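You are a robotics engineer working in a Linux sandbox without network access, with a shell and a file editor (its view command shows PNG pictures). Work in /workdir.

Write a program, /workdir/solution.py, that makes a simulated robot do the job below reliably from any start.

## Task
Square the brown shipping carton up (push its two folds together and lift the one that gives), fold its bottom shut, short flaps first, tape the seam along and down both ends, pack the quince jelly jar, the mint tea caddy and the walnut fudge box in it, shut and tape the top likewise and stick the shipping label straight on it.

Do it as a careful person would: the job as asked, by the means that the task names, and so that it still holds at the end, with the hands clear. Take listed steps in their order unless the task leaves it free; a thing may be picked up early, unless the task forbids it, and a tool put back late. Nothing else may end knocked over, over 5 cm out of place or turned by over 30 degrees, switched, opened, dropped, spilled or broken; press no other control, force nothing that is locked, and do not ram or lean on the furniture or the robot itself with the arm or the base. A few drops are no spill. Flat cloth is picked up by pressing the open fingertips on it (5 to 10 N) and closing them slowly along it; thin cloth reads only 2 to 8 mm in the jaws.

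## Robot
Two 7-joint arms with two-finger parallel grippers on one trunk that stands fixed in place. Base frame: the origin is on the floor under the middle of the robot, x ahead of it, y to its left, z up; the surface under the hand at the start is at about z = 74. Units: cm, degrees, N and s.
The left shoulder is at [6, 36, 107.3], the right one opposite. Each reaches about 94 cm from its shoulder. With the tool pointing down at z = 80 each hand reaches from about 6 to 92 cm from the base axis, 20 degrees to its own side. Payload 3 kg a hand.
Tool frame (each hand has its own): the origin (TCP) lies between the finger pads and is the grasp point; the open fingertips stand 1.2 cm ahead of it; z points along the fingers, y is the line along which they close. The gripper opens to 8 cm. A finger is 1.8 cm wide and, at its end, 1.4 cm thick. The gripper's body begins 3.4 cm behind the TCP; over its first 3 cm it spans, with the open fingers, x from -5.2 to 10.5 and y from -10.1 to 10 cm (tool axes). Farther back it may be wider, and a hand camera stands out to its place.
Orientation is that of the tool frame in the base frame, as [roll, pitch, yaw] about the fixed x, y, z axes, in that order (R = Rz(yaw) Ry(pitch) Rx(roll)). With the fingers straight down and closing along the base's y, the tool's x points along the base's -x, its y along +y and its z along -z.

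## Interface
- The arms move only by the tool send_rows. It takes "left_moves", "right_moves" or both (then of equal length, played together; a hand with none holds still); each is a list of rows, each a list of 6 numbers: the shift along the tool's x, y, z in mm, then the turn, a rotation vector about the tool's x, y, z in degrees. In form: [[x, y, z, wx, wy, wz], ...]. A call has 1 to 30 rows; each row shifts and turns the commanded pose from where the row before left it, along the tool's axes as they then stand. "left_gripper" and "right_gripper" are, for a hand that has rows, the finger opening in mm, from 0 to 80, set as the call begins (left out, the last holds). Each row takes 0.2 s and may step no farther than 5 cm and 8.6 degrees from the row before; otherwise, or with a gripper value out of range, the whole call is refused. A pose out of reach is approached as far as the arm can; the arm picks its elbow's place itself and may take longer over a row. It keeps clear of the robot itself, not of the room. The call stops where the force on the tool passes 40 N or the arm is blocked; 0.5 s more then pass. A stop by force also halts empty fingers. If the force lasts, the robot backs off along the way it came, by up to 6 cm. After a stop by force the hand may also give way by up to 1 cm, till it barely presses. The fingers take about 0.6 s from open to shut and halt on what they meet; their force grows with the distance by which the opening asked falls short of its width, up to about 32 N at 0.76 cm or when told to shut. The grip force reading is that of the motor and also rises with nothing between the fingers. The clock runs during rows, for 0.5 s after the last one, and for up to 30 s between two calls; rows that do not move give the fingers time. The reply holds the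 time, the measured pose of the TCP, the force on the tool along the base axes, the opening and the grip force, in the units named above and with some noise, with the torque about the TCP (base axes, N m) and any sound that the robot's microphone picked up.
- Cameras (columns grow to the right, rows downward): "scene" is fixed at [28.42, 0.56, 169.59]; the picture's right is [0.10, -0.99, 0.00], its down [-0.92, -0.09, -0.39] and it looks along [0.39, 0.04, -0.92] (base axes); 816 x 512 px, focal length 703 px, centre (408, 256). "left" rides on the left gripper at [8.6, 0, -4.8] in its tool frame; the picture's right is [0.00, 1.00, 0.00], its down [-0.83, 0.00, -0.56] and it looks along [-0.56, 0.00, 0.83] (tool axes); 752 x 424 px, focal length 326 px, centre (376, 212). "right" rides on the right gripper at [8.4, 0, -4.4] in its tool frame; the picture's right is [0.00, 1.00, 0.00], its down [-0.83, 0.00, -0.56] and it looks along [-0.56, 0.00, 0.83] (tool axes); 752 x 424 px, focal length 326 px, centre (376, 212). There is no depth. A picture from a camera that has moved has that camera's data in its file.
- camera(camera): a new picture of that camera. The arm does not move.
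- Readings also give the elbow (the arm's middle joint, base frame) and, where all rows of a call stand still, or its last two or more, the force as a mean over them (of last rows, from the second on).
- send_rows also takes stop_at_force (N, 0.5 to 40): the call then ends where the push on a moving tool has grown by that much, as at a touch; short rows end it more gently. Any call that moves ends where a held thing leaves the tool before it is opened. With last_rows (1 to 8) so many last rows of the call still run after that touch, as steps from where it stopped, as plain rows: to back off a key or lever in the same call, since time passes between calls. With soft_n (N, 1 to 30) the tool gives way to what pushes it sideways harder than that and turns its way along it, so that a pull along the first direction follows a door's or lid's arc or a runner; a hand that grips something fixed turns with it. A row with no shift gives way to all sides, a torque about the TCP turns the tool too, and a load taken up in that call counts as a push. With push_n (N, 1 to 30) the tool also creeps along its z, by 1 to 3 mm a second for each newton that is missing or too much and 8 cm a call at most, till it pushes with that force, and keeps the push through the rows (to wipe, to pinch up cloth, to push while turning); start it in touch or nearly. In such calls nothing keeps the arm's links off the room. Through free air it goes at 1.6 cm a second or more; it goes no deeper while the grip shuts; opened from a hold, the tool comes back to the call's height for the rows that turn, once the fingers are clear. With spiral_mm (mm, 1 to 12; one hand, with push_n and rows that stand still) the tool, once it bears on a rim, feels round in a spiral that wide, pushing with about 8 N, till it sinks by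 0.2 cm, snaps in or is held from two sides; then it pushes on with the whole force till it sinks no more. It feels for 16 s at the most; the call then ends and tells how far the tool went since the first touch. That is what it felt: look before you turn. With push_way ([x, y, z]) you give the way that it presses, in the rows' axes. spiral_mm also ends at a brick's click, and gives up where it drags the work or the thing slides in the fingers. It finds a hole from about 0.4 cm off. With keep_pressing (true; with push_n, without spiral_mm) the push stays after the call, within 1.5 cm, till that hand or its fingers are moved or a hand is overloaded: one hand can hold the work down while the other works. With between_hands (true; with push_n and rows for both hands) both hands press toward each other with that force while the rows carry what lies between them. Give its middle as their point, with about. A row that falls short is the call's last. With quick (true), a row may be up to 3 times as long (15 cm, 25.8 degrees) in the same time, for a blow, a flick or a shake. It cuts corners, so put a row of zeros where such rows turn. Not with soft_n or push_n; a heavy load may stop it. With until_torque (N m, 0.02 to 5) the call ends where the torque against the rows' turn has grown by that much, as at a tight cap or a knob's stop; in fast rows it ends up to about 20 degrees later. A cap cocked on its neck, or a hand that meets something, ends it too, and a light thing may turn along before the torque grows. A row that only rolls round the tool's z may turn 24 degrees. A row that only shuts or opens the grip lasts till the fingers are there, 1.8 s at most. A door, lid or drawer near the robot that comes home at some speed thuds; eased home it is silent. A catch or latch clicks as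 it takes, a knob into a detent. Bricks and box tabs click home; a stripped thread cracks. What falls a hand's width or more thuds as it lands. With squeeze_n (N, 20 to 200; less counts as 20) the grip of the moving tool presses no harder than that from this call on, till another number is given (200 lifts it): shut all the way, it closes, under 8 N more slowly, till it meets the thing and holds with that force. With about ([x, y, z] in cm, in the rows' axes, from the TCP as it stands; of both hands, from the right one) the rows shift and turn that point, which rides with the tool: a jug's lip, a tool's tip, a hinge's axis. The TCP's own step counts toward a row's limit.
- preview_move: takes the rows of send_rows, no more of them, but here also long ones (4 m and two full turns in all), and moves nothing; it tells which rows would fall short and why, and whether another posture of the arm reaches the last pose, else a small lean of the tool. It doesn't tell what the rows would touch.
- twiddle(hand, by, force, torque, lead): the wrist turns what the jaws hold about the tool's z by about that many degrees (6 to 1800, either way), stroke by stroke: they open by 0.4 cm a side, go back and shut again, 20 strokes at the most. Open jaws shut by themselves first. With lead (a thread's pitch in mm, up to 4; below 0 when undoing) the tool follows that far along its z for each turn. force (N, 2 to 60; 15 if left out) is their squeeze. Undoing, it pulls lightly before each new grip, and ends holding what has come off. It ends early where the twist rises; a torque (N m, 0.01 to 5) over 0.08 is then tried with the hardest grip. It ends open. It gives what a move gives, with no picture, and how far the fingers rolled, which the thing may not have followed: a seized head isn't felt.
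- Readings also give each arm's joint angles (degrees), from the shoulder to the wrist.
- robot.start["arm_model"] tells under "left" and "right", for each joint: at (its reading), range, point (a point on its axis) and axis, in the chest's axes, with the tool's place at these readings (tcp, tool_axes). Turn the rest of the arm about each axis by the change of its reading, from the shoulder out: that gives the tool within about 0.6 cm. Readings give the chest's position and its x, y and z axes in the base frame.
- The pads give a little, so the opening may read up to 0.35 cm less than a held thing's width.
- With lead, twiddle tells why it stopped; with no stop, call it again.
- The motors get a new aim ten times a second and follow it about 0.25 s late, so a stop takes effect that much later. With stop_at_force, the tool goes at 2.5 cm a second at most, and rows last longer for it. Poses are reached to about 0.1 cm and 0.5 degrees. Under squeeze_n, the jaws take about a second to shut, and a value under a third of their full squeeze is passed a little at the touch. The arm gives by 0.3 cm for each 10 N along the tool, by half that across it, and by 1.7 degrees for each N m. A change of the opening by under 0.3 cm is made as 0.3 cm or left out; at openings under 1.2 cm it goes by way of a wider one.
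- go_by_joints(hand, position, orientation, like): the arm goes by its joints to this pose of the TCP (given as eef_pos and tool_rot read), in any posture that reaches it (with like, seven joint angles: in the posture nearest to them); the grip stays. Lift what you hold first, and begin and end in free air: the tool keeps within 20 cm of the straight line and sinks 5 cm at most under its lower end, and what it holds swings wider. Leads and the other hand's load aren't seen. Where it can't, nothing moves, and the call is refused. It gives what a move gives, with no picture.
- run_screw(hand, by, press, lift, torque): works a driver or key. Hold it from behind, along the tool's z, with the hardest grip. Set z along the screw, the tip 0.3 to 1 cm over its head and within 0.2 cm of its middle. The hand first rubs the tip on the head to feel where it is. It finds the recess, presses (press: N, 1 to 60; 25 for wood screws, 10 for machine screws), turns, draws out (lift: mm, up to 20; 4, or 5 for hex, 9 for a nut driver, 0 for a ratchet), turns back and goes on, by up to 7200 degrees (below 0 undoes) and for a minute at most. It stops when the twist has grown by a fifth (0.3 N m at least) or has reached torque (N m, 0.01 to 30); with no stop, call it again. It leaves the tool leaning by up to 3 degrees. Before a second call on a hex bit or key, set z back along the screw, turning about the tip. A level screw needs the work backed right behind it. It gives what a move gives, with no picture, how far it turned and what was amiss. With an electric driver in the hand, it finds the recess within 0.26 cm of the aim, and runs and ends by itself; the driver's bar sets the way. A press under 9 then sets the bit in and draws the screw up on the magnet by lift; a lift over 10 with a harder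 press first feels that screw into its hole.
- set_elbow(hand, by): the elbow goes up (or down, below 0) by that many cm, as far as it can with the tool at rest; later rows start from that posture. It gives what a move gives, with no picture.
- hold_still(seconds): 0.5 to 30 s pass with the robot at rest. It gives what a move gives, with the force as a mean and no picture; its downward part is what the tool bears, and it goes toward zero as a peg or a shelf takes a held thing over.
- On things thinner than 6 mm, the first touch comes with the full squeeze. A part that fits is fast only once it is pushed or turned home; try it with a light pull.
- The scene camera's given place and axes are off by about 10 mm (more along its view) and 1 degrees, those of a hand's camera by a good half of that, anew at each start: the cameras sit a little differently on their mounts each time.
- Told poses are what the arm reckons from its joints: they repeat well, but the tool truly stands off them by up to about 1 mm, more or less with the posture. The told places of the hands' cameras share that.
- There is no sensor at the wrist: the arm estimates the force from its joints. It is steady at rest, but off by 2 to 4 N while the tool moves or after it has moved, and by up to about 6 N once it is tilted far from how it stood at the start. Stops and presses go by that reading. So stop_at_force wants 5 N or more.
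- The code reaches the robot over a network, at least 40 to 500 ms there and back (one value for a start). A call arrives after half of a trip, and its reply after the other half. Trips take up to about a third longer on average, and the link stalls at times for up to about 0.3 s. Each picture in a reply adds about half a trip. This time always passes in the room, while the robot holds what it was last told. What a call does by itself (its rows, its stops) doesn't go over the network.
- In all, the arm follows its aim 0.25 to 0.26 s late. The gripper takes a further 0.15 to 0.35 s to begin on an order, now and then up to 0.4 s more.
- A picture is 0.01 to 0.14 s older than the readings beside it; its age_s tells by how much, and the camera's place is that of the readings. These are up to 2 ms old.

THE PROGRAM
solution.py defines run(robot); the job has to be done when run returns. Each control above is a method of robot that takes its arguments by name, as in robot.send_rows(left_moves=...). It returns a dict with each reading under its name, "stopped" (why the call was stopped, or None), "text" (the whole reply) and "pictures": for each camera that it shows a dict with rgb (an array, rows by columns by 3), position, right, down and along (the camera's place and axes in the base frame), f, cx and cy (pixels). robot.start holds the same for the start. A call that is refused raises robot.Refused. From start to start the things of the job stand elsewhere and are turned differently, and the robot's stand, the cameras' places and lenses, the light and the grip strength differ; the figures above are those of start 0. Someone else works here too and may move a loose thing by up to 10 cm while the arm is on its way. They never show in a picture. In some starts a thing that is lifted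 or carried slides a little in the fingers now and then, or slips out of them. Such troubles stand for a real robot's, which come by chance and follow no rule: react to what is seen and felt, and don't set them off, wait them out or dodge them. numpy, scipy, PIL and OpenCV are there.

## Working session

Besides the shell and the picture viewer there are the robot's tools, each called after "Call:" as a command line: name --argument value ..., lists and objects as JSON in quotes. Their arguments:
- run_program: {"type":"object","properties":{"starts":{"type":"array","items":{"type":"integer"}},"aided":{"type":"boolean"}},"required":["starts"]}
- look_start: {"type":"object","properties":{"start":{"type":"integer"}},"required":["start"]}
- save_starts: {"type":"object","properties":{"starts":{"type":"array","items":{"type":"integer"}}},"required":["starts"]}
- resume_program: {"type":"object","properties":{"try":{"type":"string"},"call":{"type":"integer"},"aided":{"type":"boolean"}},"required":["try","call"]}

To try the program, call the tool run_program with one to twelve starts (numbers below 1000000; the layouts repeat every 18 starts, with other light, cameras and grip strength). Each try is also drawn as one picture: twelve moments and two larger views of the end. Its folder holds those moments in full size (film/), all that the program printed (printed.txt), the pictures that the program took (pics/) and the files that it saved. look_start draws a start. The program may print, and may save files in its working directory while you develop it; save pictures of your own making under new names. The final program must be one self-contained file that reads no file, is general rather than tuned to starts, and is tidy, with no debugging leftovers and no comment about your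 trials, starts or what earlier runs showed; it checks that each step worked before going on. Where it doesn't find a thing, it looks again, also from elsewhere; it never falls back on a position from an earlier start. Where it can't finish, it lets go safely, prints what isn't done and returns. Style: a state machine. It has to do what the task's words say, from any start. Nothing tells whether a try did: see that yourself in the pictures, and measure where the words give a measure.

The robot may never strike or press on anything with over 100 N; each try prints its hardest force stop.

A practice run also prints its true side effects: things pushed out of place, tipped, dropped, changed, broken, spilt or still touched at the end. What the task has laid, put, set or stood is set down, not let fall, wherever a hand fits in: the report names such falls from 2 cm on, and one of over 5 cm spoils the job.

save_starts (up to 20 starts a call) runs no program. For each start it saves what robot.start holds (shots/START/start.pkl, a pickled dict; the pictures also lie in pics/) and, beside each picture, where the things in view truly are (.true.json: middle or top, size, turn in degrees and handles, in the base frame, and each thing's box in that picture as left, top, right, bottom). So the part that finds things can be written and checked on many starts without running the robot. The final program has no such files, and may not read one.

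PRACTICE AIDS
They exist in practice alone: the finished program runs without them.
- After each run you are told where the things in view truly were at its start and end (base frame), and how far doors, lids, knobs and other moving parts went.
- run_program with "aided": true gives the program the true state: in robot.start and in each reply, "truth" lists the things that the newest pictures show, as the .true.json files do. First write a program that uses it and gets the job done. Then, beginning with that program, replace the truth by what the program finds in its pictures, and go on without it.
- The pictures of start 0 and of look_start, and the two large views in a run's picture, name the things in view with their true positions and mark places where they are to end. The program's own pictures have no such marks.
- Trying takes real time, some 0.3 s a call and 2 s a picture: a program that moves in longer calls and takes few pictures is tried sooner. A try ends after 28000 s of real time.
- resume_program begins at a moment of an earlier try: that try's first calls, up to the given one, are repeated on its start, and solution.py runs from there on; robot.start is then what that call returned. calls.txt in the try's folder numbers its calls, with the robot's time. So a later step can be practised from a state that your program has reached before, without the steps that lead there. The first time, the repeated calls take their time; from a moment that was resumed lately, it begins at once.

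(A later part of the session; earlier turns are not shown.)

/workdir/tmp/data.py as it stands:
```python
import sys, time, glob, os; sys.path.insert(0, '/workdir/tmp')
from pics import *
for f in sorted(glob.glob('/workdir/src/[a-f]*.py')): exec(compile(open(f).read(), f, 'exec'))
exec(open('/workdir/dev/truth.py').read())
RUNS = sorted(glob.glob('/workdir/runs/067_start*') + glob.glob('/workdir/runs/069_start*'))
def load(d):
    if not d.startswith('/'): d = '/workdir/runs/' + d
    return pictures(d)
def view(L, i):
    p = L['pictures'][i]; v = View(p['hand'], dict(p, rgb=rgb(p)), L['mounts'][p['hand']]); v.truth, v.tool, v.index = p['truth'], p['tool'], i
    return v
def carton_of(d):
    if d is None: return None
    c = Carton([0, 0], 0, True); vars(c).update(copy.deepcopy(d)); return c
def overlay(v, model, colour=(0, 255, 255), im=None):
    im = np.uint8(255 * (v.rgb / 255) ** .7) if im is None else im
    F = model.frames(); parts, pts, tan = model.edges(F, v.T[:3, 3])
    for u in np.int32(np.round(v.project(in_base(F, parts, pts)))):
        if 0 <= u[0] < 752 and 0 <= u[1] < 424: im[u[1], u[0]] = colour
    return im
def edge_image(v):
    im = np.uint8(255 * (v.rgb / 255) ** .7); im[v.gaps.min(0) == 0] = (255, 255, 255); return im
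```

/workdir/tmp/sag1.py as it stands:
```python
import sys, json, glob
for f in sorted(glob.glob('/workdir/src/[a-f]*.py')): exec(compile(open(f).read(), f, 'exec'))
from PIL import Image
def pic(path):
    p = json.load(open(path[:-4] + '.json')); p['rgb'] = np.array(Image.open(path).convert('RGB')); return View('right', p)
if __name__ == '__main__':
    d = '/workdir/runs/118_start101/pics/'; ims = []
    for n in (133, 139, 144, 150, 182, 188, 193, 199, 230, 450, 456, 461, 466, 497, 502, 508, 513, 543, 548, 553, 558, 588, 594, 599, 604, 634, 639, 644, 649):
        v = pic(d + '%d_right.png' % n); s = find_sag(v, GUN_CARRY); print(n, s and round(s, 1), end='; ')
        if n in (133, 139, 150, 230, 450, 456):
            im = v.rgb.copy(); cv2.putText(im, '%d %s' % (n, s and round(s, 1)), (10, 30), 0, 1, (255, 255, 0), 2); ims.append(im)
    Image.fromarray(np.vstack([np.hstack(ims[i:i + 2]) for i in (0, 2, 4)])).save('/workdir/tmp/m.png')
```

```bash
cd /workdir && md5sum solution.py tmp/solution_final_129.py && wc -l src/*.py && ls runs | tail -20
```

```text
8081d01556059911002079a574d62aed  solution.py
8081d01556059911002079a574d62aed  tmp/solution_final_129.py
  112 src/a_geometry.py
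  132 src/b_views.py
  245 src/c_models.py
  191 src/d_finding.py
  139 src/e_arms.py
  194 src/f_poses.py
  755 src/g_job.py
 1768 total
125_start132
125_start133
125_start134
125_start135
126_start130
127_start130
128_start130
129_start136
129_start137
129_start138
129_start139
129_start140
129_start141
129_start142
129_start143
129_start144
129_start146
129_start148
129_start151
130_start143
```

```bash
cd /workdir && cat src/g_job.py
```

```text
# ---------------------------------------------------------------- the job

STEPS = ['squaring the carton', 'shutting the bottom', 'taping the bottom', 'packing the gifts', 'shutting the top',
         'taping the top', 'sticking the label on']
VISITS = 7

# Where a state is taken up after a setback, if not at its own beginning: with a thing in the hand, and without.
RESUME_HOLDING = {'take_gun': 'return_gun', 'align_gun': 'return_gun', 'tape': 'return_gun', 'pick_gift': 'put_gift',
                  'pick_toppled_gift': 'set_gift_down', 'take_label': 'stick_label'}
RESUME_EMPTY = {'square': 'check_square', 'slide_back': 'fold_long_flaps', 'tip_over': 'stand_up', 'stick_label': 'smooth_label',
                **dict.fromkeys(('align_gun', 'tape', 'return_gun'), 'check_tape'),
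                **dict.fromkeys(('pick_gift', 'put_gift', 'pick_toppled_gift', 'set_gift_down'), 'seek_gift')}


class Job:
    """The state machine. A state looks, acts on what is still to do, and names the state to follow."""

    def __init__(self, robot):
        self.arms = Arms(robot)
        self.mounts = both(lambda side: np.eye(4))
        self.things, self.views = {}, []
        self.carton = self.edge = self.site = self.heading = None
        self.held = self.gun_place = self.gift_place = None
        self.packed, self.done = [], set()
        self.visit, self.sag, self.ends_taped, self.held_by_lid = 0, 0., False, False

    @property
    def end(self):
        return 'top' if 'taping the bottom' in self.done else 'bottom'

    @property
    def due(self):
        """The gift to be packed next."""
        return next((name for name in GIFTS if name not in self.packed), None)

    # ------------------------------------------------------------ looking

    def off_wall(self, T):
        """A pose of the hand, moved in as far as the fittings on the wall require."""
        if self.things.get('wall') is None:
            return T
        return shifted(T, -Y * max(0, local(self.things['wall'], apply(T, [0 * Z, WRIST]))[:, 1].max() + 15))

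    def look(self, **poses):
        twisted = [hand for hand in poses if self.arms.twisted(hand)]
        if twisted:
            self.arms.park(*twisted)
        with contextlib.suppress(OutOfReach):
            self.arms.move(**{hand: self.off_wall(T) for hand, T in poses.items()}, spin=7, rest=1, grip=80)
        self.arms.aim.update({hand: self.arms.at(hand) for hand in poses})
        return [self.snap(hand) for hand in poses]

    def snap(self, hand):
        return View(hand, self.arms.picture(hand), self.mounts[hand])

    def see_carton(self, *hands):
        """Brings the carton's model up to date, from other places too if one look does not do."""
        centre, self.views = self.carton.T[:3, 3], []
        for offset in LOOKS:
            eyes = both(lambda side: np.maximum(centre + offset * [1, side, 1], [0, -99, 113]))
            self.views += self.look(**{hand: sight(eyes[hand], centre) for hand in hands or HANDS})
            found = find_carton(self.views, self.carton)
            if found:
                break
        else:
            found = find_lost_carton(self.views, self.carton)
        if not found:
            raise Setback('the carton is not where it can be seen')
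        self.carton = found
        return found

    def look_round(self, hand, T):
        """Yields views of a place from one side after another."""
        for offset in LOOKS:
            yield from self.look(**{hand: sight(T[:3, 3] + offset * [1, .4 * HANDS[hand], 1.2], T[:3, 3])})

    def locate(self, name, T):
        """Notes where a thing is, at the height of what it rests on: a board, the mat or a flap."""
        on_board = clearance([lifted(T, TABLE)[:3, 3]], {board: self.things[board] for board in BOARDS}) < 0
        self.things[name] = T if T[2, 3] > TABLE + 5 else lifted(T, TABLE if on_board or name == 'label' else TABLE - BOARD)
        return self.things[name]

    def see_thing(self, name, hand, hover, kind=Thing):
        """Finds a thing from the pose that hover gives for it, and follows it if it has been moved."""
        for attempt in range(4):
            guess = self.things[name]
            views = self.look(**{hand: hover(guess)})
            found = find_thing(name, views, guess, kind=kind)
            for view in self.look_round(hand, guess) if found is None else ():
                views.append(view)
                found = find_thing(name, views, guess, 6 + 6 * len(views), 90, kind=kind)
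                if found is not None:
                    break
            if found is None:
                break
            found = self.locate(name, found)
            if np.max(np.divide(apart(found, guess), (1, 8))) < 1:
                if len(views) > 1:
                    self.look(**{hand: hover(found)})
                return found
        raise Setback(f'the {name} is not where it can be seen')

    def survey(self):
        self.arms.park(*HANDS)
        views = []
        for eye, target, (heading,) in (np.split(view, (3, 6)) for view in SURVEY):
            eye = eye + self.visit * np.array([1.5, -1, -1])
            views += self.look(**both(lambda side: sight(eye * [1, side, 1], target * [1, side, 1], heading * side)))
        self.mounts, matches = calibrate(views)
        if matches < 150:
            raise Setback('the pictures show too little to calibrate the cameras')
        for view in views:
            view.T = view.told @ self.mounts[view.hand]
        edge, self.carton, self.things = find_all(views)
        missing = [name for name, found in {'table': edge, 'carton': self.carton, **self.things}.items() if found is None]
        if missing:
            raise Setback('not seen: ' + ', '.join(missing))
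        self.edge = edge[0, 3]
        self.site = np.array([max(59.5, self.edge + 12.5), self.carton.place[1]])
        self.heading = np.interp(self.site[0], (62, 68), (0, -20))
        return 'lay_out'

    # ------------------------------------------------------------ squaring and turning the carton

    def lay_out(self):
        """Slides the flat carton to where the hands have room at its folds."""
        carton = self.see_carton()
        if carton.skew > 45:
            return 'stand_up'
        F = level([*carton.place, TABLE], carton.yaw)
        slide, room = best_slide(F, self.things, self.edge)
        if room - fold_room(F, self.things).min() < max(.15, room / 6) * (1 + self.visit / 2):
            return 'square'
        arms, hand = self.arms, 'left' if carton.place[1] > 0 else 'right'
        press = F @ pose([0, -1, 3.6], DOWN)
        arms.park(other_hand(hand))
        arms.move(**{hand: shifted(press, 12 * Z)})
        arms.move(**{hand: press}, step=2)
        if not arms.nudge(hand, -2.4 * Z, step=.4, stop_at_force=6):
            raise Setback('the fingers did not meet the flat carton')
        arms.nudge(hand, -.6 * Z)
        arms.nudge(hand, slide + .4 * unit(slide), step=.7)
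        arms.nudge(hand, 16 * Z, step=3)
        self.carton.place += slide[:2]
        return 'lay_out'

    def square(self):
        """Pushes the folds together, lifts the one that gives and bends the walls past square, so that they stay."""
        arms, F = self.arms, level([*self.carton.place, TABLE], self.carton.yaw)
        gaps = dict(zip(HANDS.values(), np.clip(fold_room(F, self.things) / 2, .3, .7)))
        arms.move(**both(lambda side: beside_fold(F, side, gaps[side], 17)), grip=FOLD_OPENING)
        arms.move(**both(lambda side: beside_fold(F, side, gaps[side], 4)), step=1.5)
        if arms.move(**both(lambda side: beside_fold(F, side, gaps[side])), step=.4, stop_at_force=12):
            raise Setback('a finger came down on something')
        if not arms.move(**both(lambda side: beside_fold(F, side, -2.1)), step=.2, stop_at_force=6):
            raise Setback('the fingers did not meet the folds')
        high, low = (local(F, arms.aim[hand][:3, 3])[1] for hand in HANDS)
        for angles, step in (((2, 3, 5, 7, 10), .25), ((16, 24, 35, 45, 52), .6), ((57, 62, 67, 72, 76, 80, 83, 87), .5)):
            arms.move(left=[rising_fold_pose(F, high, a) for a in angles],
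                      right=[resting_fold_pose(F, low, a) for a in angles], step=step, spin=3)
        inward = X * max(0, max(59.5, self.edge + 6) - F[0, 3])
        arms.move(**{hand: shifted(arms.aim[hand], inward) for hand in HANDS}, step=.7)
        F = shifted(F, inward)
        arms.nudge('right', F[:3, :3] @ [0, -3, 2], step=1)
        arms.nudge('right', F[:3, :3] @ [0, -2, 26], step=3)
        arms.park('right')
        arms.move(left=[rising_fold_pose(F, high, a) for a in sweep(87, 135)], step=.7)
        arms.wait(11)
        arms.move(left=[shifted(rising_fold_pose(F, high, a), [0, .2, .3]) for a in sweep(125, 87)], step=.8)
        arms.nudge('left', F[:3, :3] @ [0, 2, 1], step=.5)
        arms.nudge('left', F[:3, :3] @ [0, 3, 9], step=2)
        self.carton = self.carton.changed(place=apply(F, [0, low + 11.5 + drift(87), 0])[:2], skew=90.)
        return 'check_square'

    def check_square(self):
        skew = self.see_carton().skew
        if skew < 45:
            return 'lay_out'
        if abs(skew - 90) > 14:
            raise Setback('the walls do not stay square')
        return 'stand_up'

    def stand_up(self):
        """Pinches a long flap of the lying carton and swings the end that faces the robot to the top."""
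        carton = self.carton if self.visit == 0 and self.end == 'bottom' else self.see_carton()
        if not carton.lying:
            return 'fold_short_flaps' if self.end == 'bottom' else 'tip_over' if carton.taped[0] else 'spread_flaps'
        arms, goal = self.arms, carton.changed(place=self.site.copy(), yaw=90 + self.heading, lying=False)
        grip = pose([8.4, WIDTH + .15, 11.5], turn(Y, 45) @ DOWN)
        back = carton.T @ grip @ pose(-9 * Z)
        arms.park('right')
        arms.move(left=[lifted(back, 110), back], spin=6, grip=55)
        arms.move(left=carton.T @ grip, step=1)
        self.pinch('left')
        way = [carton.grounded(blend(carton.T, goal.T, max(0, k - 2) / 22), min(2.5, .5 + k / 2)) for k in range(25)]
        self.carton = goal
        arms.move(left=[T @ grip for T in way])
        arms.move(left=goal.T @ grip, step=.3)
        arms.grip('left', 30)
        arms.move(left=goal.T @ grip @ pose(-7 * Z), step=1.5)
        arms.move(left=lifted(arms.aim['left'], 112))
        self.done.add('squaring the carton')
        return 'fold_short_flaps' if self.end == 'bottom' else 'spread_flaps'

    def pinch(self, hand):
        if not .1 < self.arms.grip(hand, 0, squeeze_n=200) < 1:
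            raise Setback('the fingers missed the flap')

    def stands_at(self, yaw, leeway=1):
        off, turned = np.linalg.norm(self.carton.place - self.site), abs(wrap(self.carton.yaw - self.heading - yaw, 180))
        return not self.carton.lying and off < 2.5 * leeway and turned < 8 * leeway

    def swing(self, yaw):
        """Drags the carton to the work site by a long flap, turned to this yaw."""
        goal = self.carton.changed(place=self.site.copy(), yaw=self.heading + yaw)
        yaws = [90 + wrap(carton.yaw - 90) for carton in (self.carton, goal)]
        hand = 'left' if np.mean(yaws) - self.heading < 100 else 'right'
        self.drag(hand, pose([0, WIDTH + .15, LONG_HINGE + 6], turn(Z, 180 * (min(yaws) > 81)) @ DOWN), goal)

    def shove(self, place):
        """Drags the open carton to a place by its near short flap."""
        goal = self.carton.changed(place=place.copy(), yaw=self.heading)
        self.drag('left', pose([-LENGTH - .15, 0, SHORT_HINGE + 6], turn(Z, -90) @ DOWN), goal)

    def drag(self, hand, grip, goal):
        """Pinches a flap and slides the standing carton to the goal."""
        self.arms.park(other_hand(hand))
        self.arms.move(**{hand: shifted(self.carton.T @ grip, 7 * Z)}, grip=55)
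        self.arms.move(**{hand: self.carton.T @ grip}, step=1.5)
        self.pinch(hand)
        way = [blend(self.carton.T, goal.T, k / 12) @ grip for k in range(1, 13)]
        self.carton = goal
        self.arms.move(**{hand: way}, step=.8, spin=4)
        self.arms.grip(hand, 30)
        self.arms.nudge(hand, 9 * Z, step=2)

    def clamp(self, way):
        """Takes the carton between both hands and leads it through these poses."""
        arms = self.arms
        arms.move(**both(lambda side: shifted(clamp_pose(way[0], side, 11), 9 * Z)), spin=6, grip=50)
        arms.move(**both(lambda side: clamp_pose(way[0], side, 9.5)), step=1.5)
        arms.move(**both(lambda side: clamp_pose(way[0], side, 7.6)), step=.2)
        arms.move(**both(lambda side: [clamp_pose(T, side, 7.6) for T in way[1:-1]]))
        arms.move(**both(lambda side: clamp_pose(way[-1], side, 7.6)), step=.2)
        arms.move(**both(lambda side: clamp_pose(way[-1], side, 11)), step=.5)
        arms.move(**both(lambda side: shifted(clamp_pose(way[-1], side, 14), 12 * Z)))
        arms.park(*HANDS)

    def slide_back(self):
        """Brings the shut carton back to the work site."""
        goal = self.carton.changed(place=self.site.copy(), yaw=self.heading)
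        self.clamp([blend(self.carton.T, goal.T, k / 20) for k in range(21)])
        self.carton = goal
        return 'fold_long_flaps'

    def tip_over(self):
        """Lays the carton on an end, its open side toward the robot."""
        carton = self.carton.facing(0)
        self.carton = carton.flipped().changed(place=np.array([max(62, self.edge + 8), self.site[1]]), yaw=0, lying=True)
        C, E = carton.T, self.carton.T @ pose([0, 0, 0], turn(Y, 180))
        self.clamp([C] + [carton.grounded(blend(C, E, k / 18), min(1.2, .5 + .3 * k)) for k in range(19)] + [E])
        return 'stand_up'

    # ------------------------------------------------------------ flaps

    def bend(self, place, first, last, lift=9):
        """Comes down beside flaps at the first angles, holds them at the last so that the creases set, and leaves."""
        def path(shares):
            return {hand: [place(side, first[hand] + share * (last[hand] - first[hand])) for share in shares]
                    for hand, side in HANDS.items() if hand in first}

        self.arms.move(**{hand: shifted(T, lift * Z) for hand, (T,) in path([0]).items()}, grip=80)
        self.arms.move(**path([0]), step=2)
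        self.arms.move(**path(np.linspace(0, 1, 13)[1:]), step=.45, spin=3)
        self.arms.wait(11)
        self.arms.move(**path(np.linspace(1, .5, 6)[1:]), step=.55, spin=3)
        self.arms.move(**{hand: lifted(self.arms.aim[hand], self.carton.T[2, 3] + 19) for hand in first}, step=2)

    def fold_short_flaps(self):
        self.see_carton()
        if self.carton.lying:
            return 'stand_up'
        if self.end == 'bottom':
            self.carton = self.carton.facing(self.heading + 60)
        flaps, tall = self.carton.flaps[0], 'caddy' in self.packed
        todo = [hand for hand, angle, least in zip(HANDS, flaps[::2], (45 if tall else 84, 84)) if angle < least]
< truncated lines 289-446 >
...ere the tape does not take, it is dabbed on.
        """
        arms = self.arms
        arms.sounds.clear()
        for x in (11.7, 11.2, 10.7):
            arms.carry(right=[gun(14.5, 9, -10), gun(14.5, 1.05, -10)])
            for stretches, z in enumerate((1.05, 2.9, 4.7), 1):
                arms.move(right=gun(x, z, -10), step=.3, rest=2)
                for step in (1, 2):
                    if arms.rips() < stretches:
                        arms.move(right=gun(13.2, z, -10), step=.5)
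                        arms.move(right=gun(x - .5, z, -10), step=step, rest=2)
            arms.move(right=[gun(12.9, 5.2, -10), gun(12.7, 7.6, -10), gun(10.4, 7.6, -6)], step=.35, spin=1, rest=2)
            if arms.rips() >= 3:
                idle = arms.force('right')
                arms.move(right=gun(10.4, 4.5, -6), step=.2, stop_at_force=6)
                if arms.rips() >= 3:
                    return idle
        raise Setback('the tape did not take hold on the far end')

    def tape_near_end(self, gun):
        """Rolls the tape down the near end and tears it off. Tells whether it took hold there in one piece."""
        arms, C, before = self.arms, self.carton.T, len(self.arms.sounds)
        arms.nudge('right', 1.2 * Z, step=.4)
        arms.move(right=[gun(-11.2, 6.8, 15), gun(-11.7, 7.1, 32), gun(-12, 7.4, 46), gun(-12.4, 7.3, 60)], step=.6, spin=4)
        arms.move(left=seam_hold_pose(C, 4.7, 13, 6), grip=60)
        arms.move(left=seam_hold_pose(C, 4.7, 6, 6), step=1)
        arms.move(left=seam_hold_pose(C, 4.7, 4.6, 6), step=.3)
        arms.move(right=gun(-14, 6, 65), step=.6, spin=4)
        for force in (8, 11, 14):
            arms.move(right=gun(-13.6, 4.4, 75), step=.6, spin=4, rest=3)
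            idle = arms.force('right')
            arms.stroke('right', 0 * Z, C[:3, 0], force, idle, lead_in=9)
            arms.stroke('right', -2.9 * Z, C[:3, 0], force, idle, step=.25, lead_in=0)
            arms.nudge('right', -2 * C[:3, 0], step=.6)
            if len(arms.sounds) > before:
                break
        arms.nudge('left', 9 * Z, step=2)
        arms.park('left')
        arms.carry(right=[gun(-15, 8, 60), gun(-12, 14, 20)])
        return arms.sounds[:before + 1] == ['rip'] * (before + 1)

    def return_gun(self):
        arms, place = self.arms, self.gun_place
        try:
            arms.carry(right=GUN_CARRY)
        except OutOfReach:
            arms.jump('right', GUN_CARRY, GUN_JOINTS)
        arms.carry(right=[shifted(place, 14 * Z), shifted(place, 3 * Z)])
        arms.move(right=shifted(place, -.6 * Z), step=.3, stop_at_force=9)
        arms.grip('right', 45)
        self.held, self.things['gun'] = None, place @ np.linalg.inv(GUN_GRIP)
        arms.nudge('right', 14 * Z, step=2)
        arms.park('right')
        return 'check_tape'

    def check_tape(self):
        carton = self.see_carton()
        carton.taped[0] = carton.taped[0] and is_taped(self.views, carton)
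        if not (carton.taped[0] and self.ends_taped):
            return 'fold_long_flaps'
        bottom, self.gun_place = self.end == 'bottom', None
        self.done.add('taping the ' + self.end)
        return 'tip_over' if bottom else 'take_label'

    # ------------------------------------------------------------ gifts

    def pick_gift(self):
        arms, name = self.arms, self.due
        if name is None:
            self.done.add('packing the gifts')
            return 'raise_flaps'
        if not self.stands_at(0, 1.5):
            self.shove(self.site)
        berth = BERTHS[name]
        hold = pose(np.add(berth.grip, BOARD * Z), gift_tool(name))

        def grip_of(T):
            return level(T[:3, 3], wrap(yaw_of(T if name == 'fudge' else self.things['gift board']), 180)) @ hold

        grip = grip_of(self.see_thing(name, 'left', lambda T: shifted(grip_of(T), 10 * Z)))
        self.grasp_gift(grip, 10 * berth.width + 16)
        arms.move(left=self.off_wall(lifted(grip, TABLE + 19.5 + berth.grip[2])), step=2)
        return 'put_gift'

    def grasp_gift(self, grip, gape):
        arms, name, berth = self.arms, self.due, BERTHS[self.due]
        if clearance(apply(grip, hand_points(8)), {'wall': self.things['wall']}) < 0:
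            raise Setback(f'the {name} is too near the wall')
        arms.move(left=shifted(grip, 4.5 * Z), step=2, grip=gape)
        if arms.move(left=grip, step=.5, stop_at_force=10):
            raise Setback(f'the fingers came down on the {name}')
        for opening in berth.openings:
            if arms.grip('left', opening, squeeze_n=20) > berth.width - 1 and arms.holds('left', 7.5):
                self.held, self.gift_place = name, grip
                return
        raise Setback(f'the fingers missed the {name}')

    def put_gift(self):
        arms, name = self.arms, self.held
        above, *way = packing_poses(self.see_carton('right').T, name)
        arms.park('right')
        arms.move(left=above, step=2, spin=5)
        arms.move(left=way, step=.5, stop_at_force=12)
        if arms.at('left')[2, 3] > way[-1][2, 3] + 2:
            arms.move(left=lifted(arms.aim['left'], above[2, 3]), step=1.5)
            raise Setback(f'the {name} met something on its way down')
        arms.grip('left', 10 * arms.width('left') + 9)
        self.held = None
        arms.move(left=way[-2::-1] + [above], step=1)
        return 'check_gift'

    def check_gift(self):
        """Looks down into the carton for the gift that is due."""
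        name, C = self.due, self.carton.T
        berth = C @ pose([*np.subtract(BERTHS[name].way[-1], BERTHS[name].grip)[:2], 1.5 * CARD - LID - BOARD])
        views = []
        for above in [packing_poses(C, name)[0]] + [C @ pose([x, y, 22], DOWN) for x, y in ((4, -2), (1, 3))]:
            views += self.look(left=above)
            if find_thing(name, views, berth, 2.5, 20, shaded=True) is not None:
                self.packed.append(name)
                return 'pick_gift'
        return 'seek_gift'

    def searches(self):
        """Yields views, a place and a reach: for the carton's inside, the flap that gifts are carried over, the mat and the board."""
        C, floor = self.carton.T, TABLE - BOARD / 2
        views = [view for y in (-3, 5) for view in self.look(left=C @ pose([-2, y, 26], DOWN))]
        yield views, lifted(C, floor), 9
        yield views, C @ pose([0, WIDTH + FLAP / 2, LONG_HINGE + 1 - BOARD]), 10
        for x, toward in itertools.product((-8, 4), ([4, -22], [16, 0], [4, 22])):
            eye = self.things['gift board'][:2, 3] + [x - self.visit, 0]
            views = self.look(left=sight([*eye, 106], [*eye + toward, floor]))
            for height in (TABLE - BOARD, TABLE):
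                yield views, pose([*eye + toward, height]), (24, 18)

    def seek_gift(self):
        """Looks for a gift that got away."""
        name, C = self.due, self.see_carton().T
        self.arms.park('right')
        found = {}
        for where in self.searches():
            found.update(find_lost_gift(name, *where))
            if max(found.values(), default=0) > .8:
                break
        if not found:
            raise Setback(f'the {name} is not where it can be seen')
        gift = max(found, key=found.get)
        if (abs(local(C, gift.T[:3, 3])[:2]) < (LENGTH, WIDTH)).all():
            self.packed.append(name)
            return 'pick_gift'
        self.locate(name, gift.T)
        return 'pick_toppled_gift' if isinstance(gift, Toppled) else 'pick_gift'

    def pick_toppled_gift(self):
        """Takes a toppled gift in a way that the hand has room for. The carton makes way if it has to."""
        name, board = self.due, self.things['gift board']
        T = self.see_thing(name, 'left', lambda T: sight([T[0, 3] - 7, board[1, 3], 104], T[:3, 3]), Toppled)
        views = [self.snap('left')]
        seen = {other: find_thing(other, views, self.things[other]) for other in GIFTS if other not in self.packed + [name]}
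        others = {other: place for other, place in {**self.things, **dict.fromkeys(GIFTS), **seen}.items() if place is not None}
        yaw, lean, slide = toppled_approach(T, self.carton, others, self.edge)
        if slide.any():
            self.shove(self.carton.place + slide)
            return 'seek_gift'
        grip, self.held_by_lid = T @ toppled_grip(yaw, lean), abs(yaw) < 45 and lean > 0
        self.reach_out(grip, rolled_joints(grip))
        self.grasp_gift(grip, 80)
        return 'set_gift_down'

    def set_gift_down(self):
        """Stands a toppled gift up beside the gift board. One that is not held by its lid is laid there, to be taken anew."""
        board, grip = self.things['gift board'], self.gift_place
        self.draw_back()
        if self.held_by_lid:
            self.release_gift(righting_pose(board, self.held), RIGHTING_JOINTS)
        else:
            self.release_gift(pose(board[:3, 3] + [4, 17, RADIUS], grip[:3, :3]), rolled_joints(grip))
        return 'seek_gift'

    def release_gift(self, T, like):
        self.reach_out(T, like)
        self.arms.move(left=shifted(T, 3 * Z), step=2)
        self.arms.move(left=shifted(T, -.4 * Z), step=.3, stop_at_force=8)
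        self.arms.grip('left', 80)
        self.held = None
        self.arms.move(left=T @ pose(-5 * Z), step=1.5)
        self.draw_back()

    def reach_out(self, T, like):
        """Brings the left hand above a pose, in a posture like the given one."""
        first, *way = detour(self.things['gift board'], T)
        self.arms.jump('left', first, like)
        self.arms.move(left=way, step=2)

    def draw_back(self):
        """Brings the left hand back from the work, into its easy posture."""
        way = detour(self.things['gift board'], self.arms.aim['left'])
        self.arms.move(left=way[::-1], step=2)
        self.arms.jump('left', pose(way[0][:3, 3], DOWN), EASY_JOINTS['left'])

    # ------------------------------------------------------------ label

    def take_label(self):
        """Pinches the end of the label that stands out from the feeder and peels it off."""
        arms = self.arms
        arms.park('left')
        end = pose([-LABEL[0], 0, LABEL[2]])
        L = self.see_thing('label', 'right', lambda T: T @ end @ pose(14 * Z, DOWN)) @ end
        arms.jump('right', label_pose(L, -3, 14, 52), LABEL_JOINTS)
        arms.move(right=label_pose(L, -2.5, 5, 52), step=1.5, grip=26)
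        if arms.move(right=[label_pose(L, x, 0, 52) for x in (-2, 1.5)], step=.5, stop_at_force=12):
            raise Setback('the fingers ran into the label feeder')
        arms.move(right=label_pose(L, 1.6, 1, 52), step=.25, rest=4, grip=0, squeeze_n=200)
        self.held = 'label'
        arms.move(right=[label_pose(L, x, z, 52) for x, z in ((3, 4), (5, 8))], step=.5)
        arms.move(right=label_pose(L, 4, 14, 52), step=1)
        return 'stick_label'

    def stick_label(self):
        """Lets the label's free end touch down on the right long flap and lays the rest down behind it.

        The label goes a little toward the near end, so that the gripper's body passes down clear of the carton's edge.
        """
        arms = self.arms
        F = self.see_carton('left').T @ pose([-1.5, -3.7, LID])
        arms.move(right=label_pose(F, -2.4, 12, 62), step=1.5)
        arms.move(right=[label_pose(F, *at) for at in ((-2.4, 6.5, 62), (-2.6, 5.2, 62), (-3.2, 3.8, 60), (-3.6, 2.6, 54), (-3.8, 2, 48))],
                  step=.4, spin=2)
        arms.grip('right', 12)
        self.held = None
        arms.move(right=[label_pose(F, x, z, 48) for x, z in ((-8, 2), (-10, 5))], step=.3)
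        arms.move(right=label_pose(F, -10, 18, 48))
        arms.jump('right', PARK['right'], EASY_JOINTS['right'])
        return 'smooth_label'

    def smooth_label(self):
        arms = self.arms
        carton = self.see_carton()
        label = find_stuck_label(self.views, carton)
        if label is None:
            return 'take_label'
        arms.park('left')
        spots = [label @ pose([x, 0, TIP], DOWN) for x in np.linspace(4.7, -4.7, 7)]
        arms.move(right=shifted(spots[0], 6 * Z), grip=30)
        arms.move(right=shifted(spots[0], Z), step=1)
        if not arms.nudge('right', -2 * Z, step=.2, stop_at_force=6):
            raise Setback('the fingers did not meet the label')
        touch = arms.aim['right'][2, 3]
        arms.move(right=[lifted(T, touch + z) for T in spots for z in (.9, -.3, -.3, .9)], step=.4)
        arms.nudge('right', 16 * Z, step=3)
        return 'check_label'

    def check_label(self):
        carton = self.see_carton()
        label = find_stuck_label(self.views, carton)
        if label is not None and abs(wrap(yaw_of(label) - carton.yaw, 180)) < 8:
            self.done.add('sticking the label on')
        return None

    # ------------------------------------------------------------ setbacks

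    def recover(self, state):
        """Brings the hands up out of the work and names the state to go on with."""
        arms = self.arms
        arms.wait(1)
        carrier = 'left' if self.held in GIFTS else 'right'
        if self.held is None or self.held != 'label' and not arms.holds(carrier):
            self.held = carrier = None
        arms.settle()
        for hand in HANDS:
            if hand != carrier:
                arms.grip(hand, max(30, 10 * arms.width(hand) + 6))
            T = arms.aim[hand] @ pose(-1.5 * Z * (hand != carrier))
            low = lifted(T, max(T[2, 3], LOW))
            with contextlib.suppress(OutOfReach):
                arms.move(**{hand: [T, low, self.off_wall(low), self.off_wall(lifted(T, max(T[2, 3], 110)))]}, step=1.5)
        arms.park(*(hand for hand in HANDS if hand != carrier))
        return (RESUME_HOLDING if self.held else RESUME_EMPTY).get(state, state)

    def let_go(self):
        """Puts back what a hand still holds and clears the work."""
        if self.held == 'gun':
            self.return_gun()
        elif self.held in GIFTS:
            self.draw_back()
            self.release_gift(self.gift_place, rolled_joints(self.gift_place))
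        self.arms.park(*HANDS)


def run(robot):
    job, state, visits, trouble = Job(robot), 'survey', collections.Counter(), None
    while state:
        stage = state, job.end, len(job.packed)
        job.visit = visits[stage]
        visits[stage] += 1
        if job.visit == VISITS:
            break
        try:
            state = getattr(job, state)()
        except Setback as setback:
            trouble = setback
            for attempt in range(3):
                with contextlib.suppress(Setback):
                    state = job.recover(state)
                    break
    with contextlib.suppress(Setback):
        job.let_go()
    undone = [step for step in STEPS if step not in job.done]
    print(f'Not done: {", ".join(undone)}. Last trouble: {trouble}.' if undone else 'The carton is packed, taped and labelled.')
```

```bash
cd /workdir && sed -n 283,450p src/g_job.py
```

```text
        if self.carton.lying:
            return 'stand_up'
        if self.end == 'bottom':
            self.carton = self.carton.facing(self.heading + 60)
        flaps, tall = self.carton.flaps[0], 'caddy' in self.packed
        todo = [hand for hand, angle, least in zip(HANDS, flaps[::2], (45 if tall else 84, 84)) if angle < least]
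        if not todo:
            return 'fold_long_flaps'
        if not self.stands_at(90):
            self.swing(90)
            return 'fold_short_flaps'
        C, last = self.carton.T, dict(left=103 if tall else 158, right=160 if tall else 158)
        first = {hand: min(0, angle) - 20 for hand, angle in zip(HANDS, flaps[::2]) if hand in todo}
        self.bend(lambda side, angle: short_flap_pose(C, side, angle), first, last)
        flaps[::2] = [.57 * last[hand] for hand in HANDS]
        return 'fold_short_flaps'

    def fold_long_flaps(self):
        if self.visit:
            self.see_carton()
        yaw = 180 if 'caddy' in self.packed else 0
        if min(self.carton.flaps[0, 1::2]) > 34:
            self.done.add('shutting the ' + self.end)
            self.carton = self.carton.facing(self.heading)
            return 'take_gun' if self.stands_at(0, 1.5) else 'slide_back'
        if not self.stands_at(yaw) and max(abs(self.carton.flaps[0, 1::2])) < 15:
            self.swing(yaw)
            return 'fold_long_flaps'
        carton = self.carton.facing(self.heading)
        if carton.flaps[0, 2] < 80:
            self.trap_near_flap(carton.T)
        else:
            self.bend(lambda side, angle: long_flap_pose(carton.T, side, angle), both(lambda side: -20), both(lambda side: 99), 8)
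        self.carton.flaps[0, 1::2] = 57
        return 'fold_long_flaps'

    def trap_near_flap(self, C):
        """Folds the long flaps while the near short flap, which would spring up in their way, is held down."""
        arms = self.arms

        def fold(side, angle):
            return long_flap_pose(C, side, angle, x=4 * (side < 0))

        start = dict(left=short_flap_pose(C, -1, 45, y=2.5), right=fold(-1, -20))
        arms.move(**{hand: shifted(T, 9 * Z) for hand, T in start.items()}, grip=80)
        arms.move(**start, step=1.5)
        arms.move(left=[short_flap_pose(C, -1, a, y=2.5) for a in sweep(55, 97)], step=.4)
        arms.move(right=[fold(-1, a) for a in sweep(-10, 55)], step=.4)
        arms.nudge('left', 13 * Z, step=1.5)
        arms.move(left=shifted(fold(1, -20), 8 * Z))
        arms.move(left=fold(1, -20), step=1.5)
        arms.move(left=[fold(1, a) for a in sweep(-10, 55)], step=.4)
        arms.move(**both(lambda side: [fold(side, a) for a in sweep(65, 99)]), step=.4)
        arms.wait(11)
        arms.move(**both(lambda side: [fold(side, a) for a in sweep(85, 35)]), step=.55)
        arms.move(**both(lambda side: shifted(fold(side, 35), 9 * Z)), step=2)

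    def spread_flaps(self):
        """Bends the long flaps outward, to let the hand into the carton."""
        if self.see_carton().lying:
            return 'stand_up'
        self.carton = self.carton.facing(self.heading + 45)
        flaps = self.carton.flaps[0]
        if max(flaps[1::2]) < -55:
            return 'pick_gift'
        if not self.stands_at(0) and max(abs(flaps[1::2])) < 15:
            self.swing(0)
            return 'spread_flaps'
        C = self.carton.T
        self.bend(lambda side, angle: spreading_pose(C, side, angle), both(lambda side: 20), both(lambda side: -125), 7)
        flaps[1::2] = -75
        return 'spread_flaps'

    def raise_flaps(self):
        """Brings the long flaps upright again."""
        if self.visit:
            self.see_carton()
        arms, C, flaps = self.arms, self.carton.T, self.carton.flaps[0]
        angles = {side: flaps[2 - side] for side in HANDS.values()}
        if min(angles.values()) > -12:
            return 'fold_short_flaps'
        arms.move(**both(lambda side: shifted(raising_pose(C, side, angles[side], 1.8), 7 * Z)), grip=80)
        arms.move(**both(lambda side: raising_pose(C, side, angles[side], 1.8)), step=1.5)
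        arms.move(**both(lambda side: [raising_pose(C, side, a) for a in np.linspace(angles[side], -3, 8)]), step=.5, spin=3)
        arms.move(**both(lambda side: long_flap_pose(C, side, 15 + 5 * self.visit, lean=20)), step=.5, spin=3)
        arms.wait(10)
        arms.move(**both(lambda side: long_flap_pose(C, side, -20)), step=.5)
        arms.move(**both(lambda side: shifted(long_flap_pose(C, side, -20), 9 * Z)))
        flaps[1::2] = -2
        return 'raise_flaps'

    # ------------------------------------------------------------ tape

    def take_gun(self):
        arms, self.ends_taped = self.arms, False
        arms.park('left')
        grip = self.see_thing('gun', 'right', lambda T: shifted(T @ GUN_GRIP, 16 * Z)) @ GUN_GRIP
        arms.move(right=shifted(grip, 7 * Z), step=2, grip=50)
        if arms.move(right=grip, step=.5, stop_at_force=12):
            raise Setback('the fingers came down on the gun')
        if not 1.8 < arms.grip('right', 0, squeeze_n=200) < 2.7:
            raise Setback('the fingers missed the handle')
        if self.gun_place is None:
            self.gun_place = grip @ pose(X)
        self.held = 'gun'
        arms.carry(right=[shifted(grip, z * Z) for z in (.3, 1, 14)])
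        return 'align_gun'

    def see_sag(self, turns):
        """Looks at the held gun, turned to the light by one angle after another until its handle is made out."""
        for angle in turns:
            self.arms.carry(right=GUN_CARRY @ pose(0 * Z, turn(X, angle)), rest=2)
            sag = find_sag(self.snap('right'), self.arms.at('right'))
            if sag is not None:
                break
        self.arms.carry(right=GUN_CARRY)
        return sag

    def align_gun(self):
        """Measures how the gun sits in the fingers. If its nose has sagged, the other hand pushes it back."""
        arms, depth = self.arms, GUN_GRIP[2, 3] - BOARD
        for pushes in range(4):
            sag = self.see_sag((0, -20, 20) if pushes else (0,))
            if pushes == 3 or sag is not None and sag < 2.5:
                break
            if pushes and sag is not None:
                depth -= PROD * sin(min(sag, 6))
            arms.move(left=prod_pose(12), spin=7, grip=10)
            arms.move(left=prod_pose(depth), step=.3, rest=2, stop_at_force=18)
            arms.move(left=prod_pose(12), step=2)
        if pushes:
            arms.park('left')
        if sag is None or abs(sag) > 5:
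            raise Setback('the gun does not sit straight in the fingers')
        self.sag = sag
        return 'tape'

    def tape(self):
        """Runs one strip up the far end, along the seam and down the near end. Tape that takes hold is heard to rip."""
        arms = self.arms
        self.see_carton('left')
        if not self.stands_at(0, 2):
            return 'return_gun'
        C = self.carton.T
        gun = functools.partial(gun_pose, C, self.sag)
        arms.move(left=seam_hold_pose(C, -8, 16, 35), grip=80)
        arms.move(left=seam_hold_pose(C, -8, 7, 35), step=.6)
        arms.move(left=seam_hold_pose(C, -8, 6.2, 35), step=.3, rest=2, grip=40)
        arms.move(left=seam_hold_pose(C, -8, 4.5, 35), step=.3)
        idle = self.tape_far_end(gun)
        arms.sounds.clear()
        arms.move(left=seam_hold_pose(C, -8, 4.7, 35), step=.3)
        arms.stroke('right', -10.4 * C[:3, 0], -Z, 12.5, idle)
        arms.nudge('left', 4 * Z - 2 * C[:3, 0], step=.6)
        arms.park('left')
        arms.stroke('right', -10.7 * C[:3, 0], -Z, 12.5, idle)
        self.carton.flaps[0], self.carton.taped[0] = 90, True
        self.ends_taped = self.tape_near_end(gun)
        return 'return_gun'

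    def tape_far_end(self, gun):
        """Rolls the tape up the far end and onto the top. Returns the hand's force reading out of touch.

        A weak grip gives before the roller presses hard enough. Where the tape does not take, it is dabbed on.
        """
        arms = self.arms
        arms.sounds.clear()
        for x in (11.7, 11.2, 10.7):
```

```bash
cd /workdir && export OMP_NUM_THREADS=1 && cat build.py && cat tmp/tops.py tmp/seq.py && python3 tmp/seq.py runs/129_* | cut -c1-400
```

```text
"""python3 build.py final|aided|shadow [extra files] [--resume RUN CALL] [--until STATE[:END]]"""
import sys, glob, re, pickle
mode = sys.argv[1]; args = sys.argv[2:]
s = ''.join(open(f).read() for f in sorted(glob.glob('/workdir/src/*.py')))
if mode != 'final':
    names = sorted(set(re.findall(r"'([a-z_]+)'", s)) - {'due', 'end'} & set(re.findall(r'    def (\w+)\(self\):', s)) | {'survey', 'recover'})
    s += '\nSTATES_DEV = %r\n' % names + open('/workdir/dev/truth.py').read() + open('/workdir/dev/trace.py').read() + open(f'/workdir/dev/{mode}.py').read()
    for a in args:
        if a.endswith('.py'): s += open(a).read()
    if '--until' in args:
        st, _, end = args[args.index('--until') + 1].partition(':')
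        s += f"\n_u = Job.{st}\nJob.{st} = lambda self: None if {end!r} in ('', self.end) else _u(self)\n"
    if '--resume' in args:
        run, call = args[args.index('--resume') + 1:][:2]
        name, state = pickle.load(open(f'/workdir/runs/{run}/log.pkl', 'rb'))['saves'][int(call)]
        if 'wall' not in state['things']:
            G = {}; exec(open('/workdir/tmp/data.py').read(), G); L = G['load'](run)
            state['things']['wall'] = G['find_edge']([G['view'](L, i) for i in range(8)], [78, 85, 74.], -G['Y'])
        s += f"""
_state = pickle.loads({pickle.dumps(state, 2)!r})
def _resume(self):
    self.arms.wait(.5); self.arms.settle(); vars(self).update(_state); NCALL[0] += {call}
    c = self.carton; self.carton = Carton([0, 0], 0, True); vars(self.carton).update(c)
    return {name!r}
Job.survey = _resume
_Arms = Arms.__init__
def _ai(self, robot):
    self.robot, self.sounds = robot, []; self.reading = robot.hold_still(seconds=.5); self.settle()
Arms.__init__ = _ai
"""
open('/workdir/solution.py', 'w').write(s)
print(mode, len(s.split('\n')), 'lines')
exec(open('/workdir/tmp/sag1.py').read().split("if __name__")[0])
import os
import pickle
@functools.cache
def mounts_of(d):
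    if not os.path.exists(d + '/mounts.pkl'):
        pickle.dump(calibrate([load(f, False) for f in sorted(glob.glob(d + '/pics/*.png'))[3:11]])[0], open(d + '/mounts.pkl', 'wb'))
    return pickle.load(open(d + '/mounts.pkl', 'rb'))
def load(f, mounted=True):
    p = json.load(open(f[:-4] + '.json')); p['rgb'] = np.array(Image.open(f).convert('RGB')); hand = f[:-4].split('_')[-1]
    return View(hand, p, mounts_of(f.split('/pics')[0])[hand] if mounted else np.eye(4))
def rectify(v, C, xs, ys, frame):
    P = np.array([[frame(x, y) for x in xs] for y in ys]); u = np.float32(v.project(apply(C, P.reshape(-1, 3))).reshape(len(ys), len(xs), 2))
    im = cv2.remap(v.rgb, u, None, cv2.INTER_CUBIC); return np.uint8(255 * (im / max(np.percentile(im, 99.5), 1)).clip(0, 1) ** .75)
if __name__ == '__main__':
    tiles = []
    for d in sys.argv[1:]:
        fs = sorted(glob.glob(d + '/pics/*.png'))[-2:]; views = [load(f) for f in fs]
        a = views[0]; t = (TABLE + 5.3 - a.T[2, 3]) / a.T[2, 2]; c = Carton(a.T[:3, 3] + t * a.T[:3, 2], 0, False); c.taped = [True, True]; c.flaps[:] = 90
        c = find_carton(views, c, 8, 30); L = find_stuck_label(views, c)
        print(d[5:], 'label at', local(c.T, L[:3, 3])[:2].round(1), 'turned %.1f' % wrap(yaw_of(L) - c.yaw, 180), 'taped', is_taped(views[:1], c), is_taped(views[1:], c))
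        im = rectify(views[1], c.T, np.arange(-14, 14, .07), np.arange(10, -10, -.07), lambda x, y: (x, y, LID)); cv2.putText(im, d[-3:], (5, 22), 0, .8, (255, 255, 0), 2); tiles.append(im)
    while len(tiles) % 4: tiles.append(0 * tiles[0])
    Image.fromarray(np.vstack([np.hstack(tiles[i:i + 4]) for i in range(0, len(tiles), 4)])).save('/workdir/tmp/m.png')
import sys, json, glob, numpy as np
for d in sys.argv[1:]:
    calls = [l.split() for l in open(d + '/calls.txt')]; out = []
    for f in sorted(glob.glob(d + '/pics/*.json'))[11:]:
        p = json.load(open(f)); n, h = f.split('/')[-1][:-5].split('_'); x, y, z = p['position']; a = p['along']
        if h == 'right' and a[1] > .7 and z > 120: k = 'SAG'
        elif z > 112 and abs(a[2]) < .9 and x < 62: k = 'c' + h[0]
        elif h == 'right' and y < -15 and z < 108: k = 'GUN/LAB'
        else: k = '%s(%.0f,%.0f,%.0f)' % (h[0].upper(), x, y, z)
        out.append(k if k in ('cr',) else '%d:%s' % (int(n), k))
    print(d, ' '.join(out).replace('cl cr', 'C'), '\n')
runs/129_start136 18:C 30:C 43:C 77:C 93:C 105:C 119:C 131:C 136:GUN/LAB 144:SAG 147:cl 192:C 204:C 219:C 230:C 241:C 246:L(54,34,98) cr 261:L(60,11,106) 263:L(55,27,97) cr 278:L(55,1,105) 280:L(74,36,95) cr 295:L(59,6,103) 305:C 308:C 321:C 332:C 342:C 361:C 365:GUN/LAB 372:SAG 375:cl 417:C 421:GUN/LAB 429:cl 438:C 449:C 

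runs/129_start137 19:C 32:C 67:C 85:C 98:C 110:C 122:C 127:GUN/LAB 135:SAG 138:cl 183:C 195:C 209:C 220:C 231:C 234:L(61,34,98) cr 249:L(65,5,106) 251:L(60,27,97) cr 266:L(60,-5,105) 269:L(80,33,95) cr 284:L(64,0,103) 293:C 297:C 309:C 320:C 331:C 347:C 351:GUN/LAB 358:SAG 361:cl 404:C 408:GUN/LAB 416:cl 425:C 436:C 

runs/129_start138 18:C 30:C 64:C 82:C 94:C 108:C 120:C 125:GUN/LAB 133:SAG 136:cl 180:C 192:C 207:C 220:C 231:C 235:L(54,31,98) cr 250:L(59,6,106) 252:L(56,24,97) cr 267:L(55,-5,105) 269:L(73,34,95) cr 285:L(59,1,103) 295:C 298:C 311:C 321:C 334:C 350:C 354:GUN/LAB 362:SAG 365:cl 406:C 410:GUN/LAB 419:cl 427:C 439:C 

runs/129_start139 18:C 30:C 65:C 81:C 93:C 105:C 117:C 122:GUN/LAB 130:SAG 133:cl 179:C 191:C 207:C 218:C 229:C 232:L(79,28,98) cr 247:L(65,6,106) 249:L(59,25,97) cr 264:L(59,-4,105) 266:L(61,34,95) cr 282:L(64,1,103) 291:C 295:C 305:C 316:C 327:C 343:C 347:GUN/LAB 354:SAG 357:cl 401:C 405:GUN/LAB 413:cl 422:C 433:C 

runs/129_start140 18:C 31:C 45:C 79:C 97:C 109:C 121:C 133:C 138:GUN/LAB 146:SAG 149:cl 194:C 206:C 221:C 232:C 243:C 246:L(60,27,98) cr 261:L(65,-0,106) 264:L(60,20,97) 276:C 281:L(53,-14,110) 283:L(54,-5,110) 285:L(61,20,106) 287:L(61,20,106) 289:L(53,21,97) cr 304:L(60,-10,105) 306:L(78,29,95) cr 321:L(64,-5,103) 331:C 334:C 347:C 357:C 368:C 384:C 388:GUN/LAB 395:SAG 399:cl 440:C 444:GUN/LAB 4

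runs/129_start141 18:C 30:C 43:C 73:C 88:C 101:C 113:C 128:C 132:GUN/LAB 140:SAG 144:cl 189:C 201:C 216:C 227:C 238:C 241:L(63,33,98) cr 256:L(73,5,106) 258:L(63,26,97) cr 280:C 284:L(58,-5,110) 286:L(61,3,110) 288:L(82,31,94) cr 303:L(71,1,103) 313:C 316:C 326:C 337:C 348:C 364:C 369:GUN/LAB 376:SAG 379:cl 421:C 425:GUN/LAB 433:cl 442:C 453:C 

runs/129_start142 18:C 31:C 63:C 80:C 93:C 105:C 117:C 122:GUN/LAB 130:SAG 133:cl 178:C 190:C 206:C 217:C 228:C 231:L(67,40,98) cr 246:L(73,10,106) 248:L(65,33,97) cr 263:L(65,2,105) 266:L(85,36,94) cr 281:L(70,6,103) 290:C 293:C 304:C 315:C 325:C 342:C 346:GUN/LAB 353:SAG 356:cl 400:C 404:GUN/LAB 412:cl 421:C 432:C 

runs/129_start143 18:C 30:C 63:C 78:C 90:C 105:C 117:C 121:GUN/LAB 130:SAG 138:SAG 142:cl 213:C 217:C 229:C 233:GUN/LAB 235:GUN/LAB 243:SAG 250:SAG 254:cl 313:C 316:C 320:GUN/LAB 322:GUN/LAB 330:SAG 337:SAG 341:cl 364:C 367:C 371:GUN/LAB 378:SAG 386:SAG 390:cl 412:C 

runs/129_start144 19:C 32:C 65:C 82:C 95:C 109:C 122:C 126:GUN/LAB 135:SAG 138:cl 183:C 195:C 210:C 221:C 232:C 237:L(83,41,98) cr 252:L(59,16,106) 255:L(64,36,97) cr 270:L(55,6,105) 272:L(64,45,94) cr 287:L(59,11,103) 297:C 300:C 312:C 323:C 336:C 352:C 356:GUN/LAB 364:SAG 367:cl 408:C 412:GUN/LAB 421:cl 429:C 441:C 

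runs/129_start146 18:C 30:C 63:C 80:C 93:C 105:C 117:C 122:GUN/LAB 130:SAG 133:cl 178:C 191:C 204:C 215:C 226:C 229:L(83,28,98) cr 244:L(65,6,106) 246:L(64,28,97) cr 261:L(60,-4,105) 264:L(67,37,95) cr 279:L(64,1,103) 288:C 292:C 302:C 313:C 325:C 341:C 345:GUN/LAB 352:SAG 355:cl 398:C 402:GUN/LAB 410:cl 419:C 431:C 

runs/129_start148 18:C 30:C 43:C 75:C 93:C 105:C 119:C 132:C 136:GUN/LAB 144:SAG 148:cl 193:C 205:C 219:C 230:C 241:C 246:L(53,37,98) cr 261:L(60,16,106) 263:L(55,30,97) cr 278:L(55,5,105) 281:L(72,42,94) cr 296:L(59,10,103) 305:C 308:C 321:C 332:C 345:C 361:C 365:GUN/LAB 372:SAG 375:cl 417:C 421:GUN/LAB 429:cl 438:C 449:C 

runs/129_start151 18:C 30:C 65:C 83:C 96:C 111:C 123:C 127:GUN/LAB 136:SAG 139:cl 182:C 194:C 210:C 223:C 234:C 237:L(59,31,98) cr 253:L(60,0,106) 255:L(57,24,97) cr 270:L(56,-10,105) 272:L(77,25,95) cr 288:L(59,-5,103) 298:C 301:C 314:C 324:C 335:C 351:C 355:GUN/LAB 363:SAG 366:cl 410:C 414:GUN/LAB 423:cl 431:C 443:C 
```

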